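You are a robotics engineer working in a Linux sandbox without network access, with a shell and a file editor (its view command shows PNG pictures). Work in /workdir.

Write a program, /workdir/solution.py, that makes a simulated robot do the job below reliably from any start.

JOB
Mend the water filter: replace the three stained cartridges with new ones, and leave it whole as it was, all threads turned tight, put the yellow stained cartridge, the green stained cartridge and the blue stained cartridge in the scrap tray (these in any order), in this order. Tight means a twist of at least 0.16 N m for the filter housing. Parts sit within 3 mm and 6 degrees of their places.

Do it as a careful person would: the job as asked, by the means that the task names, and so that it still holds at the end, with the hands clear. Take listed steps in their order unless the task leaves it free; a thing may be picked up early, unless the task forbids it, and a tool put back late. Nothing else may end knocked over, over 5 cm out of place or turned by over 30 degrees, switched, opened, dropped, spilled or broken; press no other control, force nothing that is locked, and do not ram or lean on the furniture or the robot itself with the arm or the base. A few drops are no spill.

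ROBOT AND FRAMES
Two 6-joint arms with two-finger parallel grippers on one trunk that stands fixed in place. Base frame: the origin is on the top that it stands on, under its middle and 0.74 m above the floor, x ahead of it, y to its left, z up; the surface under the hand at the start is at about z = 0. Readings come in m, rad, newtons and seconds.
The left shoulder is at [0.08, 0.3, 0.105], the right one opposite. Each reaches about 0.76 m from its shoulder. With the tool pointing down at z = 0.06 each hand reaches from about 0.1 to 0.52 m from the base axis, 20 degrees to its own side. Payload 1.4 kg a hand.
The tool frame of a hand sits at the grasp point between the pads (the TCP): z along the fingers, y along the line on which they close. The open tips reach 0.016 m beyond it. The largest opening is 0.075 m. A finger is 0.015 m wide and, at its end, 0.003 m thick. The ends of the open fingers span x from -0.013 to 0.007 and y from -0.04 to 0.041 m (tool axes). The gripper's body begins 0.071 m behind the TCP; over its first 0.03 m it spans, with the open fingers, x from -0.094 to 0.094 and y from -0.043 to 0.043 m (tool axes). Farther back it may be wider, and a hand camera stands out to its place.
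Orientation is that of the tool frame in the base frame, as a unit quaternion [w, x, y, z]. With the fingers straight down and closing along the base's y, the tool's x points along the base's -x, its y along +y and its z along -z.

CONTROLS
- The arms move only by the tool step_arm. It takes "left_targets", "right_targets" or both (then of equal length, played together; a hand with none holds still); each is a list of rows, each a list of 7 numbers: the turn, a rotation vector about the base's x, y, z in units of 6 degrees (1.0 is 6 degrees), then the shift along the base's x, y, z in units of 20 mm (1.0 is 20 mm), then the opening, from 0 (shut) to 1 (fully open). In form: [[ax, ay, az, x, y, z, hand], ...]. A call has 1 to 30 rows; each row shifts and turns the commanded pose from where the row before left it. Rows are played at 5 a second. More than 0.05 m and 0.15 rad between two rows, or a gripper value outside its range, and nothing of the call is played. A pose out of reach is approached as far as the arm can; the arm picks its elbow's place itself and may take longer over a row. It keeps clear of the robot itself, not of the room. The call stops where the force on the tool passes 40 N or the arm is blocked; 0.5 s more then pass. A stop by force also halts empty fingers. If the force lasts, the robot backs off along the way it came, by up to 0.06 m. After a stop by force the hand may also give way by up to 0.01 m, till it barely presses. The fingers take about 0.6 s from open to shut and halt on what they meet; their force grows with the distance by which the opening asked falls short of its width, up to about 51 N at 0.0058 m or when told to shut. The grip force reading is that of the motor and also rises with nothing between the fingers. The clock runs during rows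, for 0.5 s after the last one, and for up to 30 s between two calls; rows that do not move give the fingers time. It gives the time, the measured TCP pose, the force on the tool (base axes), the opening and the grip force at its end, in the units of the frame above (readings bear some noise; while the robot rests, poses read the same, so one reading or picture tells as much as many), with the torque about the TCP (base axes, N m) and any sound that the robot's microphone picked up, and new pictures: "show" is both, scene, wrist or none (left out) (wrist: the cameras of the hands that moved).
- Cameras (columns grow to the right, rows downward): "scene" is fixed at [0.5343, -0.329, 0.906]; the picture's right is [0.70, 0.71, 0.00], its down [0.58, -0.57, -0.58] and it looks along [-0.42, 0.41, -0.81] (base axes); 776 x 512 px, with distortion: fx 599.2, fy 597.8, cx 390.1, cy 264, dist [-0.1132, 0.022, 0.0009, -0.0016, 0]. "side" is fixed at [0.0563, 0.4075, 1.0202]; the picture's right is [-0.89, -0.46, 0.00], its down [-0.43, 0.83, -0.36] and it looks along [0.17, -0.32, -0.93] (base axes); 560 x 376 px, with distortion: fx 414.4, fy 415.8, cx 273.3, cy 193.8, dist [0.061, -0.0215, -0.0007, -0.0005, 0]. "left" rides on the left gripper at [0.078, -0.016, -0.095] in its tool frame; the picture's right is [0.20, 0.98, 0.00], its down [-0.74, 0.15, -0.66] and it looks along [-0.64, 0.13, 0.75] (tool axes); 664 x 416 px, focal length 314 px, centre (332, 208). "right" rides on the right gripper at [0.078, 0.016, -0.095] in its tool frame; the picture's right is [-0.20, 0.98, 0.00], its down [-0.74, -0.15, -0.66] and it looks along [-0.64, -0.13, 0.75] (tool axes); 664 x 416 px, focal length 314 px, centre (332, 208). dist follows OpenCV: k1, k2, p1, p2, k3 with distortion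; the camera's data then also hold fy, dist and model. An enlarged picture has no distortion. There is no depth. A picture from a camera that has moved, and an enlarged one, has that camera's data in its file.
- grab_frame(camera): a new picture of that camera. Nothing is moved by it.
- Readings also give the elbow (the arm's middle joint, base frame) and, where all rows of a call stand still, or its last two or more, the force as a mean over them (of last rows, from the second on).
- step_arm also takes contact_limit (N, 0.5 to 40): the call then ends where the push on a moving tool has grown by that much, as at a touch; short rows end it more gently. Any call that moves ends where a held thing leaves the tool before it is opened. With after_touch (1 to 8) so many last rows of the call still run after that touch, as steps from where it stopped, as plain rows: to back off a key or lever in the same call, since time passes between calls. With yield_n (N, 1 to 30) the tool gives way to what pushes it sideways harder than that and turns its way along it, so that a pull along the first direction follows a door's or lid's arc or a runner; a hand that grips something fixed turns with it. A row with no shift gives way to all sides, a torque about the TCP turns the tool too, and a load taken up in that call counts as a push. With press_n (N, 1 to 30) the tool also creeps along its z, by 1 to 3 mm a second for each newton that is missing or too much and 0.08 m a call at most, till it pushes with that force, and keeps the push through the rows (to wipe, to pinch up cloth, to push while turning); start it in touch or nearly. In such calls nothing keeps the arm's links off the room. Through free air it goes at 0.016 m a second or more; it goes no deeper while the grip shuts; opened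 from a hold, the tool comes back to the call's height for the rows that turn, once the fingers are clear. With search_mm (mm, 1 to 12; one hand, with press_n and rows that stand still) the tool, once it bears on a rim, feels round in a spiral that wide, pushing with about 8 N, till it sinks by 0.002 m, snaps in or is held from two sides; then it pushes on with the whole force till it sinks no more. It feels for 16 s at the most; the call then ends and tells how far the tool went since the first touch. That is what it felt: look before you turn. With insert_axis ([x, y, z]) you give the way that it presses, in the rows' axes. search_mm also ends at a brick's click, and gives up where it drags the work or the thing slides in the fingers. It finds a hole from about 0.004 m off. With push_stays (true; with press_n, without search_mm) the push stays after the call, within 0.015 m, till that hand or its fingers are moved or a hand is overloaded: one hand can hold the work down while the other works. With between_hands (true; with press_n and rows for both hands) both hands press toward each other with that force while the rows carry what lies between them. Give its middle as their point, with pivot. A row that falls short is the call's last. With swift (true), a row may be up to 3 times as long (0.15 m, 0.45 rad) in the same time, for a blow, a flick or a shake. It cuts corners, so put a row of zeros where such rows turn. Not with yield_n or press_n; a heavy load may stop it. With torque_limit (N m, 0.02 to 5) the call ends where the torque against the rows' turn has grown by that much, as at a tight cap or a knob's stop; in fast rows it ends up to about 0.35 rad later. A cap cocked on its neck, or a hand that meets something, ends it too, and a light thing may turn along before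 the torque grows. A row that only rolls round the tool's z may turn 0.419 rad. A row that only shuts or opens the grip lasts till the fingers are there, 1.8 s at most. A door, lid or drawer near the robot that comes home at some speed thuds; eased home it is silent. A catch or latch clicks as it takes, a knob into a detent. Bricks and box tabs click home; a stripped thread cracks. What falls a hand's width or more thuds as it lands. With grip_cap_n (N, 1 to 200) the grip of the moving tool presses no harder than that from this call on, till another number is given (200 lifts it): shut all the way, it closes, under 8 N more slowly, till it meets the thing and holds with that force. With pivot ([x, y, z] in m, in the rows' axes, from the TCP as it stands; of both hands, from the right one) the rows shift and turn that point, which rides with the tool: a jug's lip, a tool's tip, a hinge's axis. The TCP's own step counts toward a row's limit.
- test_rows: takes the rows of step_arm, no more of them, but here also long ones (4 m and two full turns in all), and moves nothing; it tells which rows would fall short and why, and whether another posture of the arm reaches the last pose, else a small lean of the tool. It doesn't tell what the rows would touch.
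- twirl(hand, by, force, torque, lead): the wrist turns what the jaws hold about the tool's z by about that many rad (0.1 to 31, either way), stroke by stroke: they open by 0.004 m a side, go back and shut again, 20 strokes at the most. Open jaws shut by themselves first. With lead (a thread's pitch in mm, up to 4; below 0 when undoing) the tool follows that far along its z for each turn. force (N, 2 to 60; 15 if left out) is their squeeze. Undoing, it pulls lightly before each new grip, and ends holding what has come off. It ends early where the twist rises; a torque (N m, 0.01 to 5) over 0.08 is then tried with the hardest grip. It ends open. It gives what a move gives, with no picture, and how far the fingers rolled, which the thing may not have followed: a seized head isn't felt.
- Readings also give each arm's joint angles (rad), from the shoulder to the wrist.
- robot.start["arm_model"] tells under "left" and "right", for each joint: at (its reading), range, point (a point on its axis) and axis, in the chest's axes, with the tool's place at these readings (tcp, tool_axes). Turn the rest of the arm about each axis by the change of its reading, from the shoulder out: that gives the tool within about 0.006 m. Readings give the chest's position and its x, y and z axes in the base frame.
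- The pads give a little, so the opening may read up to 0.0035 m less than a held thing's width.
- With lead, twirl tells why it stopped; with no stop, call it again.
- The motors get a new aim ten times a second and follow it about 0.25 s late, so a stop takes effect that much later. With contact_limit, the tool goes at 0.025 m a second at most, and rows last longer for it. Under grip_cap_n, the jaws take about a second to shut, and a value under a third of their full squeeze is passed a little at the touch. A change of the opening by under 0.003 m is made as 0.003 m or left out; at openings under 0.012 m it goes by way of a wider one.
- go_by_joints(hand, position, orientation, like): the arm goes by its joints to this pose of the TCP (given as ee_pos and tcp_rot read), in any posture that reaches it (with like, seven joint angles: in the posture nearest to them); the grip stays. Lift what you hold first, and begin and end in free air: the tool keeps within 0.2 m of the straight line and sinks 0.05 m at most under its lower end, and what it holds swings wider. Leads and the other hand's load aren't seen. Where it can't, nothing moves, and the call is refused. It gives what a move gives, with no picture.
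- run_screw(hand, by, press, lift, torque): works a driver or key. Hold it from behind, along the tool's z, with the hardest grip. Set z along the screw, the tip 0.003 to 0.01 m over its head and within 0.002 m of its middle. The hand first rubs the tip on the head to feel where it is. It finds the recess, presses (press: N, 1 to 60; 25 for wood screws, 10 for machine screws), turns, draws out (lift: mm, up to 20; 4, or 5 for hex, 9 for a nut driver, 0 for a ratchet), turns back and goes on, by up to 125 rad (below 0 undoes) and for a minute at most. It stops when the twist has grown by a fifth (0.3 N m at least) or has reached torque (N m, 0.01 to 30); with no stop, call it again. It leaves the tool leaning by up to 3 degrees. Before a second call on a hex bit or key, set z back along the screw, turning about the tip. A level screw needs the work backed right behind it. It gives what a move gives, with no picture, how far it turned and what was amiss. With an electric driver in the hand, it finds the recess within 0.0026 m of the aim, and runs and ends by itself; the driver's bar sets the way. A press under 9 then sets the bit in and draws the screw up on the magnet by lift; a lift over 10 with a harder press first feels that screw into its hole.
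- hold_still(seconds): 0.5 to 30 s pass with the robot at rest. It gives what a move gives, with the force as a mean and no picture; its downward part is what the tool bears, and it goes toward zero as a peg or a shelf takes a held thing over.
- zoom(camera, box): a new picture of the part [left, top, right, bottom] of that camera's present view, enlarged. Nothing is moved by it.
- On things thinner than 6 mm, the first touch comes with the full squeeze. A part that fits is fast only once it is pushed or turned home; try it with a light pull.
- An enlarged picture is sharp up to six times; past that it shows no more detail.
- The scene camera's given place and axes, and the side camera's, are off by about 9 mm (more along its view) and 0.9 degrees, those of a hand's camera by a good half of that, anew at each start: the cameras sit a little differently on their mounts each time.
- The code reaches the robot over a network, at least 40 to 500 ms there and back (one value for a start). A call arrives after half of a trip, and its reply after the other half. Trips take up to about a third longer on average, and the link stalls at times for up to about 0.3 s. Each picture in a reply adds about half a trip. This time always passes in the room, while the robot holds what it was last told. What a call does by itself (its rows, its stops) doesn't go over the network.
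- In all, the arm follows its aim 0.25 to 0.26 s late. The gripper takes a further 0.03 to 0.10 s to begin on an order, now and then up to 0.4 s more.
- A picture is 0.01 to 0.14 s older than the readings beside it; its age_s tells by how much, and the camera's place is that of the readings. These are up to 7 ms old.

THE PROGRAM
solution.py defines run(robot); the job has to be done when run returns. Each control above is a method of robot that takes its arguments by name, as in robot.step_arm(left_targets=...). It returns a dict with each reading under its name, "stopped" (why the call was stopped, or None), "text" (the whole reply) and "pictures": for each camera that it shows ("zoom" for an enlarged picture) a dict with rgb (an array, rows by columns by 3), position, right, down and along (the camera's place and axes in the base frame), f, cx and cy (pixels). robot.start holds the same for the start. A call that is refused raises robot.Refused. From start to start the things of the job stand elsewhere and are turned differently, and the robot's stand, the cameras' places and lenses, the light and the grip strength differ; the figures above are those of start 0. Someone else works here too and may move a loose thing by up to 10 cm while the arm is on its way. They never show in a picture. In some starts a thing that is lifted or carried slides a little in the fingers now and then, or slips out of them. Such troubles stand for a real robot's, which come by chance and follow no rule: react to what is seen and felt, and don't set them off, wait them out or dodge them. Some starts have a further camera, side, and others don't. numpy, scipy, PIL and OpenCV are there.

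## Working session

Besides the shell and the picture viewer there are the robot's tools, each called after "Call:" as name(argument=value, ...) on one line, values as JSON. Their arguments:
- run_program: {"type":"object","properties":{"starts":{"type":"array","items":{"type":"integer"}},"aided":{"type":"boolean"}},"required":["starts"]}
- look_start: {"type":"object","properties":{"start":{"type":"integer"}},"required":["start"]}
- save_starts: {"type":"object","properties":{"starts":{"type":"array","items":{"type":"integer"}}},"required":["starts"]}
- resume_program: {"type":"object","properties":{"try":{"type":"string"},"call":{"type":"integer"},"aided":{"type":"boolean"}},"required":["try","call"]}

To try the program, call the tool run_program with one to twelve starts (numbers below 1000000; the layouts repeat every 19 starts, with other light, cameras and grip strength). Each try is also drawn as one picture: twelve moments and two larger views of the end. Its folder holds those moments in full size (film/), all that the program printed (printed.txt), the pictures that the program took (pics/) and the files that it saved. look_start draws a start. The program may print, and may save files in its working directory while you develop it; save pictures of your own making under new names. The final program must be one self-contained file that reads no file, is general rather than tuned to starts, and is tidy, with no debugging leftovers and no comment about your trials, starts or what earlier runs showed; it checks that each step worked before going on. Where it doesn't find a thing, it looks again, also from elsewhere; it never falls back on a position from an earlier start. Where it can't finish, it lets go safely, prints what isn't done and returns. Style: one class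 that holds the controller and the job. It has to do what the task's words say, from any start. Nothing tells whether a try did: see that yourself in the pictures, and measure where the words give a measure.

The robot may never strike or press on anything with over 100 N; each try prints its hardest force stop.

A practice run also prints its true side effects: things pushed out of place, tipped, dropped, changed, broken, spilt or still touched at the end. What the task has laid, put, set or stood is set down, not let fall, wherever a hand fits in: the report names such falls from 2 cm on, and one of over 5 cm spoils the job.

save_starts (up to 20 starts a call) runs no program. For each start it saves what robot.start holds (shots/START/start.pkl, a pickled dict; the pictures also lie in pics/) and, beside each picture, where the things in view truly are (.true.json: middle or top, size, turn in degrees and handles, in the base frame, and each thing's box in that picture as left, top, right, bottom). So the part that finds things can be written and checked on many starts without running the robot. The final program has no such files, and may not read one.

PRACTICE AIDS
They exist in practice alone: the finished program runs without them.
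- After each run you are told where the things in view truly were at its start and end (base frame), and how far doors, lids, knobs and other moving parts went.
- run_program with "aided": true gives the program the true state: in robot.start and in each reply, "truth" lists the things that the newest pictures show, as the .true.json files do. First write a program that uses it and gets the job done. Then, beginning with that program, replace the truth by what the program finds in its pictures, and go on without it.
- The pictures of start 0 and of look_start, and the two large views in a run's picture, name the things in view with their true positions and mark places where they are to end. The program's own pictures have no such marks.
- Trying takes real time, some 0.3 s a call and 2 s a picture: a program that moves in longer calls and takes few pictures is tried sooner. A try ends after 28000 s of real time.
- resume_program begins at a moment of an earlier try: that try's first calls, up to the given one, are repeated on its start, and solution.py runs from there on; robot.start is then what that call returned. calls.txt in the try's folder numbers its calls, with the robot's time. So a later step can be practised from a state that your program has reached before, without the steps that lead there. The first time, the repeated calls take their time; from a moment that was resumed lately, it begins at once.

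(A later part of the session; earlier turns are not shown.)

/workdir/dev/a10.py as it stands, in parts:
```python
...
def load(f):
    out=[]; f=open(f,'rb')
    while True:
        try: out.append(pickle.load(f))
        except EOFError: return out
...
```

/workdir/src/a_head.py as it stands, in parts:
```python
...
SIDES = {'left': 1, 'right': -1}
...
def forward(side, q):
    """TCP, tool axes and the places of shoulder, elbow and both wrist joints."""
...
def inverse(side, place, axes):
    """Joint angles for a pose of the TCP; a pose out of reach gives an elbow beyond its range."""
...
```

View /workdir/start0/pics/000_scene.png

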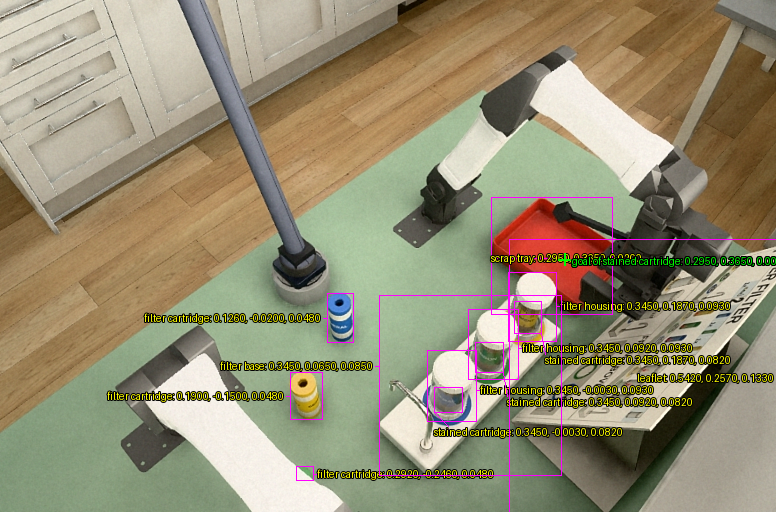

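```bash
cd /workdir; cat dev/mo.py; ls shots/0/pics; cat shots/0/pics/*scene*.true.json | head -c 3000; ls runs; cat solution.py
```

```text
import sys, cv2, numpy as np
# usage: mo.py out cols scale files...
out=sys.argv[1]; cols=int(sys.argv[2]); sc=float(sys.argv[3])
ims=[]
for f in sys.argv[4:]:
    im=cv2.imread(f); im=cv2.resize(im,None,fx=sc,fy=sc,interpolation=cv2.INTER_AREA if sc<1 else cv2.INTER_CUBIC)
    cv2.putText(im,f.split('/')[-1][:-4],(4,14),0,0.5,(0,0,255),1); ims.append(im)
H=max(i.shape[0] for i in ims); W=max(i.shape[1] for i in ims)
rows=(len(ims)+cols-1)//cols
M=np.zeros((rows*H,cols*W,3),np.uint8)
for k,i in enumerate(ims): M[k//cols*H:k//cols*H+i.shape[0],k%cols*W:k%cols*W+i.shape[1]]=i
cv2.imwrite(out,M)
000_left.json
000_left.png
000_left.true.json
000_right.json
000_right.png
000_right.true.json
000_scene.json
000_scene.png
000_scene.true.json
000_side.json
000_side.png
000_side.true.json
{"time_s": 0.0, "things": [{"name": "filter cartridge", "centre": [0.19, -0.15, 0.048], "size": [0.036, 0.036, 0.095], "yaw": 37.0, "tilt": 0, "foot_top_z": [0.0, 0.095], "box": [290, 372, 322, 419]}, {"name": "filter cartridge", "centre": [0.292, -0.246, 0.048], "size": [0.036, 0.036, 0.095], "yaw": 110.0, "tilt": 0, "foot_top_z": [0.0, 0.095], "box": [296, 466, 313, 480]}, {"name": "filter cartridge", "centre": [0.126, -0.02, 0.048], "size": [0.036, 0.036, 0.095], "yaw": 104.0, "tilt": 0, "foot_top_z": [0.0, 0.095], "box": [327, 293, 353, 342]}, {"name": "filter housing", "centre": [0.345, 0.187, 0.093], "size": [0.058, 0.058, 0.118], "yaw": -90.0, "tilt": 0, "foot_top_z": [0.034, 0.152], "box": [508, 272, 556, 341]}, {"name": "filter housing", "centre": [0.345, 0.092, 0.093], "size": [0.058, 0.058, 0.118], "yaw": -90.0, "tilt": 0, "foot_top_z": [0.034, 0.152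], "box": [468, 309, 518, 379]}, {"name": "filter housing", "centre": [0.345, -0.003, 0.093], "size": [0.058, 0.058, 0.118], "yaw": -90.0, "tilt": 0, "foot_top_z": [0.034, 0.152], "box": [427, 350, 476, 421]}, {"name": "stained cartridge", "centre": [0.345, 0.187, 0.082], "size": [0.036, 0.036, 0.095], "yaw": -90.0, "tilt": 0, "foot_top_z": [0.034, 0.129], "box": [514, 301, 541, 333]}, {"name": "stained cartridge", "centre": [0.345, 0.092, 0.082], "size": [0.036, 0.036, 0.095], "yaw": -90.0, "tilt": 0, "foot_top_z": [0.034, 0.129], "box": [475, 342, 503, 372]}, {"name": "stained cartridge", "centre": [0.345, -0.003, 0.082], "size": [0.036, 0.036, 0.095], "yaw": -90.0, "tilt": 0, "foot_top_z": [0.034, 0.129], "box": [434, 387, 462, 412]}, {"name": "filter scrap", "top": [0.295, 0.365, 0.004], "size": [0.154, 0.194], "yaw": -90.0}, {"name": "leaflet", "centre": [0.542, 0.257, 0.133], "size": [0.42, 0.193, 0.265], "yaw": -94.0, "tilt": 0, "foot_top_z": [0.0, 0.265], "box": [509, 239, 799, 517]}, {"name": "scrap tray", "centre": [0.295, 0.365, 0.02], "size": [0.16, 0.2, 0.04], "yaw": -90.0, "tilt": 0, "foot_top_z": [0.0, 0.04], "box": [491, 197, 612, 314]}, {"name": "filter base", "centre": [0.345, 0.065, 0.085], "size": [0.33, 0.105, 0.17], "yaw": -90.0, "tilt": 0, "foot_top_z": [0.0, 0.17], "box": [379, 295, 561, 475]}, {"name": "swivel spout", "centre": [0.345, -0.563, 0.052], "size": [0.053, 0.199, 0.079], "yaw": 0.0, "tilt": 0, "foot_top_z": [0.012, 0.092]}, {"name": "limiter ring", "centre": [0.205, -0.485, 0.005], "size": [0.033, 0.033, 0.009], "yaw": -90.0, "tilt": 0, "foot_top_z": [0.0, 0.009]}, {"name": "spout rest", "centre": [0.345, -0.563, 0.023], "size": [0.07, 0.215, 0.046], "yaw": 0.0, "tilt": 0, "foot_top_z": [0.0, 0.046]}]}002_start9
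003_start6
004_start12
004_start3
005_start12
006_start12
007_start12
008_start12
009_start12
010_start12
011_start12
012_start12
013_start12
014_start12
015_start12
016_start12
import sys; sys.path.insert(0,'/workdir/dev')
from core import *
def run(robot):
    s=Core(robot,pickle.load(open('/workdir/runs/005_start12/cal.pkl','rb'))); h='left'; S=s.S
    rng=np.random.default_rng(1)
    s.line(h,S[1]*[1,1,0]+[0,0,.23])
    def joints(p,R):
        q=s.solve(h,np.array(p),R); p,Rr,_=fk(h,q); x=Rot.from_matrix(Rr).as_quat()
        s.call('go_by_joints',hand=h,position=list(map(float,p)),orientation=[float(x[i]) for i in(3,0,1,2)],like=list(map(float,np.insert(q,2,0)))); s.qc[h]=q; s.goal[h]=q
    joints([.27,.32,.23],ori(0,D(30)))
    for k in range(70):
        while True:
            p=np.array([rng.uniform(.15,.36),rng.uniform(.2,.45),rng.uniform(.12,.24)]); R=ori(D(rng.uniform(-40,40)),D(rng.uniform(15,35)))
            if k%2: p=s.true(h,s.goal[h])[0]+[0,0,-.025]; R=s.true(h,s.goal[h])[1]
            q=s.solve(h,p,R)
            if margin(q)>.1 and np.hypot(p[0]-.06,p[1]-.3)>.2 and (k%2 or p[2]>.13): break
            if k%2: break
        if k%2: s.line(h,p,R,step=.006)
        else: s.jmove(h,p,R)
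    joints([.27,.32,.23],ori(0,D(30)))
    def test(p,R):
        q=s.solve(h,np.array(p),R)
        if margin(q)<0: s.log(p,'no ik',q); return
        p1,R1,_=fk(h,q); p0,R0,_=fk(h,s.qc[h])
        r=s.call('test_rows',left_targets=[[*map(float,rv(R1@R0.T)/D(6)),*map(float,(p1-p0)/.02),1.]]); s.log(p,np.round(q,2),r['text'][:600])
    for r_,az,t in ((.2,0,30),(.16,0,30),(.13,0,30),(.13,0,15),(.13,0,0),(.13,60,20),(.13,90,20),(.16,60,20),(.16,0,15)): s.log(r_,az,t); test([.06+r_,.3,.08],ori(D(az),D(t)))
    for p,az in (([.1,.05,.08],-80),([.06,.08,.08],-90),([.12,0,.08],-60),([.12,0,.08],-120),([.3,-.2,.22],-60)): s.log(az); test(p,ori(D(az),D(25)))
```

```bash
cd /workdir; cat > dev/t_col.py <<'E'
from t_det import *
for n in range(0,19,3):
    st=pickle.load(open(f'/workdir/shots/{n}/start.pkl','rb'))
    for h,s in SIDES.items():
        q=np.delete(st[h+'_joint angles'],2); p,R,_=forward(s,q); print(np.round((p-st[h+'_ee_pos'])*1e3,1),np.abs(inverse(s,p,R)-q).max()<1e-6,end=' ')
    print()
print(st.keys()); print({k:(v if k!='rgb' else v.shape) for k,v in st['pictures']['scene'].items()})
E
cd dev; python t_col.py; ls ../runs/005_start12/pics | head -60 | tr '\n' ' '; ls ../runs/011_start12/pics | tr '\n' ' '; cat ../runs/015_start12/log.txt | tail -25 | cut -c1-200
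```

```text
[ 0.1  0.4 -0.1] True [ 0.3 -0.  -0.4] True 
[ 0.2  0.3 -0.3] True [ 0.   0.1 -0.4] True 
[ 0.2  0.3 -0. ] True [ 0.1  0.1 -0.4] True 
[ 0.3 -0.1 -0. ] True [ 0.2 -0.2 -0.1] True 
[-0.2 -0.2  0.3] True [ 0.1 -0.2 -0.2] True 
[ 0.3 -0.1 -0. ] True [-0.2  0.  -0.4] True 
[ 0.2  0.4 -0.3] True [-0.   0.2  0.1] True 
dict_keys(['stopped', 'text', 't', 'left_ee_pos', 'left_tcp_rot', 'left_contact_force', 'left_moment', 'left_finger_gap', 'left_finger_force', 'left_joint angles', 'left_elbow', 'right_ee_pos', 'right_tcp_rot', 'right_contact_force', 'right_moment', 'right_finger_gap', 'right_finger_force', 'right_joint angles', 'right_elbow', 'chest position', 'chest axes', 'pictures', 'arm_model'])
{'position': array([-0.219, -0.531,  0.884]), 'right': array([ 0.782, -0.624,  0.   ]), 'down': array([-0.452, -0.567, -0.688]), 'along': array([ 0.429,  0.538, -0.725]), 'f': 626.5, 'cx': 390.1, 'cy': 264.0, 'fy': 625.1, 'dist': array([-0.113,  0.022,  0.001, -0.002,  0.   ]), 'model': 'radial', 'age_s': 0.038, 'rgb': (512, 776, 3)}
000_left.json 000_left.png 000_right.json 000_right.png 000_scene.json 000_scene.png 000_side.json 000_side.png 003_right.json 003_right.png 005_right.json 005_right.png 006_right.json 006_right.png 008_right.json 008_right.png 009_right.json 009_right.png 011_right.json 011_right.png 016_left.json 016_left.png 018_left.json 018_left.png 019_left.json 019_left.png 021_left.json 021_left.png 022_left.json 022_left.png 024_left.json 024_left.png 033_left.json 033_left.png 034_left.json 034_left.png 042_left.json 042_left.png 043_left.json 043_left.png 052_left.json 052_left.png 053_left.json 053_left.png 061_left.json 061_left.png 062_left.json 062_left.png 236_zoom.json 236_zoom.png 242_side.json 242_side.png 244_side.json 244_side.png 248_side.json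 248_side.png 251_side.json 251_side.png 255_side.json 255_side.png 257_side.json 257_side.png 261_side.json 261_side.png 264_side.json 264_side.png 268_side.json 268_side.png 270_side.json 270_side.png 274_side.json 274_side.png 276_side.json 276_side.png 281_side.json 281_side.png 283_side.json 283_side.png 287_side.json 287_side.png 289_side.json 289_side.png 294_side.json 294_side.png 296_side.json 296_side.png 300_side.json 300_side.png 302_side.json 302_side.png 304_side.json 304_side.png 306_side.json 306_side.png 311_side.json 311_side.png 314_side.json 314_side.png 316_left.json 316_left.png 317_side.json 317_side.png 320_side.json 320_side.png 323_side.json 323_side.png 327_side.json 327_side.png 329_side.json 329_side.png 333_side.json 333_side.png 335_side.json 335_side.png 339_side.json 339_side.png 341_side.json 341_side.png 346_side.json 346_side.png 348_side.json 348_side.png 352_side.json 352_side.png 354_side.json 354_side.png 358_side.json 358_side.png 360_side.json 360_side.png 365_side.json 365_side.png 367_side.json 367_side.png 371_side.json 371_side.png 373_side.json 373_side.png        ([0.339, 0.045, 0.093], -20.0, 0)
376 az-35 p=[363.4  14.5 148.5] e=[ 18.3 -27.4  10.4] er=[-5.3 -6.7 -0.8] F=[1.3, -0.1, -0.1] M=[-0.06, -0.03, -0.05] gap=0.0 gf=38.7
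       ([0.339, 0.045, 0.093], -20.0, 0)
378 az-30 p=[362.2  15.8 151.2] e=[ 17.1 -26.1  13.2] er=[-4.7 -7.2 -1. ] F=[-1.0, 3.6, -2.9] M=[-0.07, -0.06, -0.1] gap=0.0 gf=38.7
       ([0.339, 0.045, 0.093], -20.0, 0)
380 az-25 p=[360.6  16.1 153.3] e=[ 15.5 -25.8  15.2] er=[-4.4 -7.5 -0.9] F=[-2.6, 4.5, -1.7] M=[-0.02, -0.04, -0.06] gap=0.0 gf=38.4
       ([0.339, 0.045, 0.093], -20.0, 0)
382 az-20 p=[361.2  16.4 153.4] e=[ 16.1 -25.5  15.3] er=[-3.7 -8.  -0.8] F=[-2.4, 4.5, -2.9] M=[-0.05, -0.03, -0.05] gap=0.0 gf=38.1
       ([0.339, 0.045, 0.093], -20.0, 0)
384 az-15 p=[361.4  16.7 153.4] e=[ 16.3 -25.2  15.4] er=[-3.  -8.4 -0.9] F=[-3.0, 5.8, -2.6] M=[-0.02, 0.0, -0.07] gap=0.0 gf=39.2
       ([0.339, 0.045, 0.093], -20.0, 0)
386 az-10 p=[360.9  15.9 153. ] e=[ 15.8 -26.   15. ] er=[-2.3 -8.2 -0.8] F=[-2.5, 5.2, -2.4] M=[-0.08, -0.04, -0.07] gap=0.0 gf=39.1
       ([0.339, 0.045, 0.093], -20.0, 0)
388 az-5 p=[360.9  15.9 152.9] e=[ 15.8 -26.1  14.8] er=[-1.8 -8.8 -0.9] F=[-2.1, 4.7, -2.2] M=[-0.07, -0.06, -0.13] gap=0.0 gf=38.7
       ([0.339, 0.045, 0.093], -20.0, 0)
390 az0 p=[361.5  14.5 152.7] e=[ 16.4 -27.4  14.7] er=[-1.1 -8.2 -0.8] F=[-1.5, 4.9, -3.6] M=[-0.06, 0.01, -0.08] gap=0.0 gf=38.4
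       ([0.339, 0.045, 0.093], -20.0, 0)
392 az5 p=[361.5  14.6 151.7] e=[ 16.4 -27.3  13.7] er=[-0.2 -8.4 -0.8] F=[-1.4, 5.3, -2.6] M=[-0.08, 0.02, -0.07] gap=0.0 gf=38.1
       ([0.339, 0.045, 0.093], -20.0, 0)
394 az10 p=[360.6  13.5 150.3] e=[ 15.5 -28.4  12.2] er=[ 0.3 -8.3 -1.1] F=[-3.8, 4.9, -2.0] M=[-0.04, -0.01, -0.06] gap=0.0 gf=38.2
       ([0.339, 0.045, 0.093], -20.0, 0)
396 az15 p=[361.2  14.1 150. ] e=[ 16.2 -27.9  12. ] er=[ 0.9 -8.1 -0.6] F=[-2.9, 6.3, -3.6] M=[-0.08, 0.0, -0.06] gap=0.0 gf=38.2
       ([0.339, 0.045, 0.093], -20.0, 0)
398 az20 p=[360.3  14.5 150.5] e=[ 15.3 -27.4  12.5] er=[ 1.4 -7.9 -0.4] F=[-1.9, 4.3, -2.5] M=[-0.06, 0.0, -0.05] gap=0.0 gf=38.7
       ([0.339, 0.045, 0.093], -20.0, 0)
```

```bash
cd /workdir; python dev/mo.py dev/v.png 2 0.9 runs/005_start12/pics/005_right.png runs/005_start12/pics/019_left.png runs/005_start12/pics/033_left.png runs/014_start12/pics/316_left.png 2>/dev/null || ls runs/01[1-5]*/pics/*left.png; for r in 012 013 014; do echo == $r; grep -v '^ *(' runs/${r}_start12/log.txt | tail -14 | cut -c1-190; done
```

```text
runs/011_start12/pics/316_left.png
== 012
   qc-q [  7. -19.  31. -39.  10.  14.] dir [ 1. -1.  1. -1.  1.  1.] q [0.724 0.298 1.421 1.119 1.684 0.333]
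['t: 363.1', 'left_ee_pos: [0.3485, 0.0507, 0.1383]', 'left_tcp_rot: [0.159, 0.183, 0.97, -0.028]', 'left_contact_force: [3.1, -2.1, 2.0]', 'left_moment: [0.06, 0.06, -0.06]', 'left_finger_g
250   pushed p=[348.   38.8 111.3] e=[2.9 1.9 2.2] er=[ 0.6 -0.5  0.4] F=[3.8, -3.1, 4.7] M=[0.06, 0.08, -0.02] gap=0.0355 gf=20.8
   qc-q [  8. -15.  29. -29.   2.  13.] dir [ 1.  -0.8  1.  -1.   1.   1. ] q [0.723 0.293 1.551 0.984 1.692 0.334]
['t: 365.6', 'left_ee_pos: [0.3509, 0.0506, 0.1075]', 'left_tcp_rot: [0.165, 0.181, 0.969, -0.027]', 'left_contact_force: [3.8, -3.1, 4.7]', 'left_moment: [0.06, 0.08, -0.02]', 'left_finger_
254 hover [0, 0] p=[345.8  45.1 134.4] e=[ 0.7  3.2 -5.7] er=[1.3 0.8 0.3] F=[4.3, -3.6, 1.6] M=[0.09, 0.05, 0.07] gap=0.0355 gf=20.8
   qc-q [ -3. -30.  19. -30. -13. -10.] dir [-1.  -1.   1.  -1.  -0.5 -1. ] q [0.708 0.293 1.455 1.101 1.678 0.318]
['t: 371.4', 'left_ee_pos: [0.3493, 0.0577, 0.1308]', 'left_tcp_rot: [0.153, 0.184, 0.971, -0.025]', 'left_contact_force: [4.3, -3.6, 1.6]', 'left_moment: [0.09, 0.05, 0.07]', 'left_finger_g
256   pushed p=[347.   42.3 122.1] e=[ 1.9  0.4 13. ] er=[-1.5 -1.8  0.2] F=[0.2, -1.1, 2.1] M=[0.03, 0.02, 0.05] gap=0.0355 gf=20.7
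   qc-q [ -3.  19.  14. -10.  -7. -12.] dir [-1.  -0.8  1.  -1.  -0.5 -1. ] q [0.709 0.244 1.587 0.957 1.672 0.32 ]
['t: 373.9', 'left_ee_pos: [0.3507, 0.0547, 0.1159]', 'left_tcp_rot: [0.177, 0.181, 0.966, -0.043]', 'left_contact_force: [0.2, -1.1, 2.1]', 'left_moment: [0.03, 0.02, 0.05]', 'left_finger_g
258 held p=[347.   42.4 121.3] e=[ 1.9  0.5 12.3] er=[-1.5 -1.8  0.2] F=[0.1, -1.8, 1.1] M=[0.05, 0.05, 0.02] gap=0.0355 gf=21.1
   qc-q [ -3.  18.  13.  -9.  -6. -11.] dir [-1.  -0.8  1.  -1.  -0.5 -1. ] q [0.708 0.245 1.589 0.955 1.671 0.319]
['t: 377.7', 'left_ee_pos: [0.3507, 0.0548, 0.115]', 'left_tcp_rot: [0.177, 0.181, 0.966, -0.043]', 'left_contact_force: [0.1, -1.8, 1.1]', 'left_mean force: [0.14, -1.14, 1.45]', 'left_mome
== 013
   !! 303 None ['the left tool went since the first touch: [0.0041, -0.0044, -0.0005]']
304   search p=[346.8  36.  150.6] e=[  1.8  -6.9 -11.4] er=[ 1.5 -3.  -1.5] F=[-0.2, -1.2, 13.4] M=[0.24, 0.11, -0.05] gap=0.0566 gf=32.4
306   up p=[347.7  32.2 155.4] e=[  2.6 -10.7  -6.6] er=[ 1.  -2.2 -0.8] F=[-2.3, 5.8, -4.9] M=[0.03, -0.1, -0.05] gap=0.0566 gf=32.4
308   joints p=[347.6  39.3 191.6] e=[ 2.5 -2.6  1.6] er=[-0.4 -2.2 -0. ] F=[-3.5, 3.5, -4.8] M=[0.03, -0.14, 0.05] gap=0.0566 gf=32.3
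311 hover [0, -0.007] p=[348.4  37.7 155.3] e=[ 3.3  2.8 -6.7] er=[ 1.8 -0.   0.3] F=[4.4, -5.1, 1.7] M=[0.13, 0.04, 0.0] gap=0.0566 gf=32.2
   !! 312 None ['the left tool went since the first touch: [-0.0001, -0.0027, -0.0002]']
313   search p=[344.6  33.7 151.9] e=[ -0.5  -1.2 -10.2] er=[ 2.6 -3.  -0.7] F=[-0.6, 3.3, 7.1] M=[0.24, 0.01, -0.03] gap=0.0566 gf=32.4
315   up p=[347.5  31.1 163.1] e=[ 2.4 -3.8  1. ] er=[ 2.7 -2.8 -0. ] F=[-2.1, 6.4, -4.1] M=[0.11, -0.15, -0.09] gap=0.0566 gf=33.0
317   joints p=[350.4  38.8 178.5] e=[  5.3  -3.1 -11.6] er=[ 1.2 -1.4  0.9] F=[-0.5, 1.0, -3.6] M=[-0.09, -0.12, 0.05] gap=0.0566 gf=32.2
320 hover [0.005, 0] p=[352.4  44.  155.3] e=[ 2.3  2.1 -6.8] er=[1.6 0.2 0.6] F=[4.2, -6.2, 2.3] M=[0.01, 0.01, 0.08] gap=0.0566 gf=32.3
   !! 321 stopped in row 2 (left hand): it sank and bears again, or is held from two sides; the commanded pose is now the measured one ['the left tool went since the first touch: [0.0097, 0.
322   search p=[361.1  47.5 147.4] e=[ 11.    5.6 -14.7] er=[-0.5 -0.8 -0.8] F=[0.5, -0.6, 1.0] M=[0.01, -0.02, -0.05] gap=0.0566 gf=32.4
324   up p=[359.3  49.2 177.5] e=[ 9.2  7.3 15.5] er=[-0.9 -1.3 -0.8] F=[-4.5, 3.8, -3.9] M=[-0.08, -0.07, -0.02] gap=0.0566 gf=32.4
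326   joints p=[349.2  43.3 192.3] e=[4.1 1.4 2.3] er=[-1.  -1.1 -0.7] F=[-1.7, 5.8, -4.8] M=[-0.07, -0.09, -0.09] gap=0.0566 gf=32.7
== 014
324 az-5 p=[357.8  42.  134.3] e=[12.7  0.1  0.1] er=[-1.7 -1.7  2.1] F=[3.6, -6.7, 2.0] M=[0.08, 0.09, 0.32] gap=0.0563 gf=7.1
326 az-10 p=[356.9  41.4 134.5] e=[11.8 -0.6  0.3] er=[-1.8 -1.4  2.2] F=[4.9, -5.9, 1.8] M=[0.02, 0.05, 0.36] gap=0.0563 gf=8.1
328 az-15 p=[358.7  40.3 134.4] e=[13.6 -1.6  0.2] er=[-2.  -2.1  1.9] F=[5.4, -6.5, 1.9] M=[0.06, 0.07, 0.29] gap=0.056 gf=6.6
330 az-20 p=[360.6  38.3 135.1] e=[15.5 -3.6  0.9] er=[-2.1 -2.   2. ] F=[5.0, -6.3, 1.3] M=[0.11, 0.1, 0.3] gap=0.0557 gf=4.0
332 az-25 p=[360.4  36.5 135. ] e=[15.3 -5.5  0.9] er=[-2.1 -2.4  1.5] F=[5.7, -6.4, 1.4] M=[0.0, 0.02, 0.17] gap=0.0557 gf=4.7
334 az-30 p=[358.8  36.3 135.2] e=[13.7 -5.7  1. ] er=[-2.2 -2.   1.6] F=[5.2, -5.9, 1.6] M=[0.07, 0.05, 0.23] gap=0.056 gf=5.4
336 az-35 p=[358.9  34.7 135.2] e=[13.8 -7.3  1. ] er=[-2.8 -2.1  1.3] F=[4.1, -6.3, 1.7] M=[0.06, 0.07, 0.24] gap=0.0557 gf=4.4
338 az-40 p=[358.5  33.  135.3] e=[13.4 -8.9  1.1] er=[-3.1 -2.2  1.5] F=[4.9, -6.4, 1.3] M=[0.14, 0.06, 0.29] gap=0.0557 gf=4.8
340 az-45 p=[355.5  33.5 133.7] e=[10.4 -8.4 -0.5] er=[-2.9 -1.6  0.9] F=[1.5, -4.2, -0.7] M=[-0.05, -0.06, 0.22] gap=0.0557 gf=5.2
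342 az-50 p=[354.2  33.3 135.5] e=[ 9.2 -8.6  1.3] er=[-3.3 -1.5  0.9] F=[-1.5, -2.9, -0.1] M=[-0.06, -0.05, 0.28] gap=0.056 gf=6.6
344 az-55 p=[352.9  32.4 135.9] e=[ 7.8 -9.5  1.7] er=[-3.5 -1.5  0.6] F=[-3.2, -2.9, 0.1] M=[-0.02, -0.03, 0.31] gap=0.056 gf=6.2
346 az-60 p=[352.   31.9 135.9] e=[  6.9 -10.1   1.8] er=[-3.6 -1.3 -0.5] F=[-3.5, -1.3, -0.7] M=[-0.07, -0.04, 0.17] gap=0.056 gf=6.0
348 az-65 p=[350.2  32.6 136.1] e=[ 5.1 -9.3  2. ] er=[-3.4 -0.8  0.4] F=[-4.1, -1.5, 1.1] M=[-0.11, 0.01, 0.29] gap=0.0563 gf=8.4
350 az-70 p=[349.2  31.8 136.5] e=[  4.2 -10.1   2.4] er=[-3.5 -0.8  0.3] F=[-4.1, -2.0, 0.2] M=[-0.04, -0.01, 0.35] gap=0.0563 gf=7.3
```

```bash
cd /workdir; python dev/mo.py dev/v.png 2 0.9 runs/005_start12/pics/005_right.png runs/005_start12/pics/019_left.png runs/005_start12/pics/033_left.png runs/011_start12/pics/316_left.png; ls runs/00[6-9]*/pics/*left.png runs/010*/pics/*left.png | tr '\n' ' '
```

```text
runs/006_start12/pics/063_left.png runs/007_start12/pics/064_left.png runs/007_start12/pics/068_left.png runs/007_start12/pics/086_left.png runs/007_start12/pics/104_left.png runs/007_start12/pics/122_left.png runs/009_start12/pics/199_left.png runs/009_start12/pics/202_left.png runs/009_start12/pics/206_left.png runs/009_start12/pics/218_left.png runs/009_start12/pics/220_left.png runs/009_start12/pics/222_left.png runs/010_start12/pics/226_left.png runs/010_start12/pics/228_left.png 
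```

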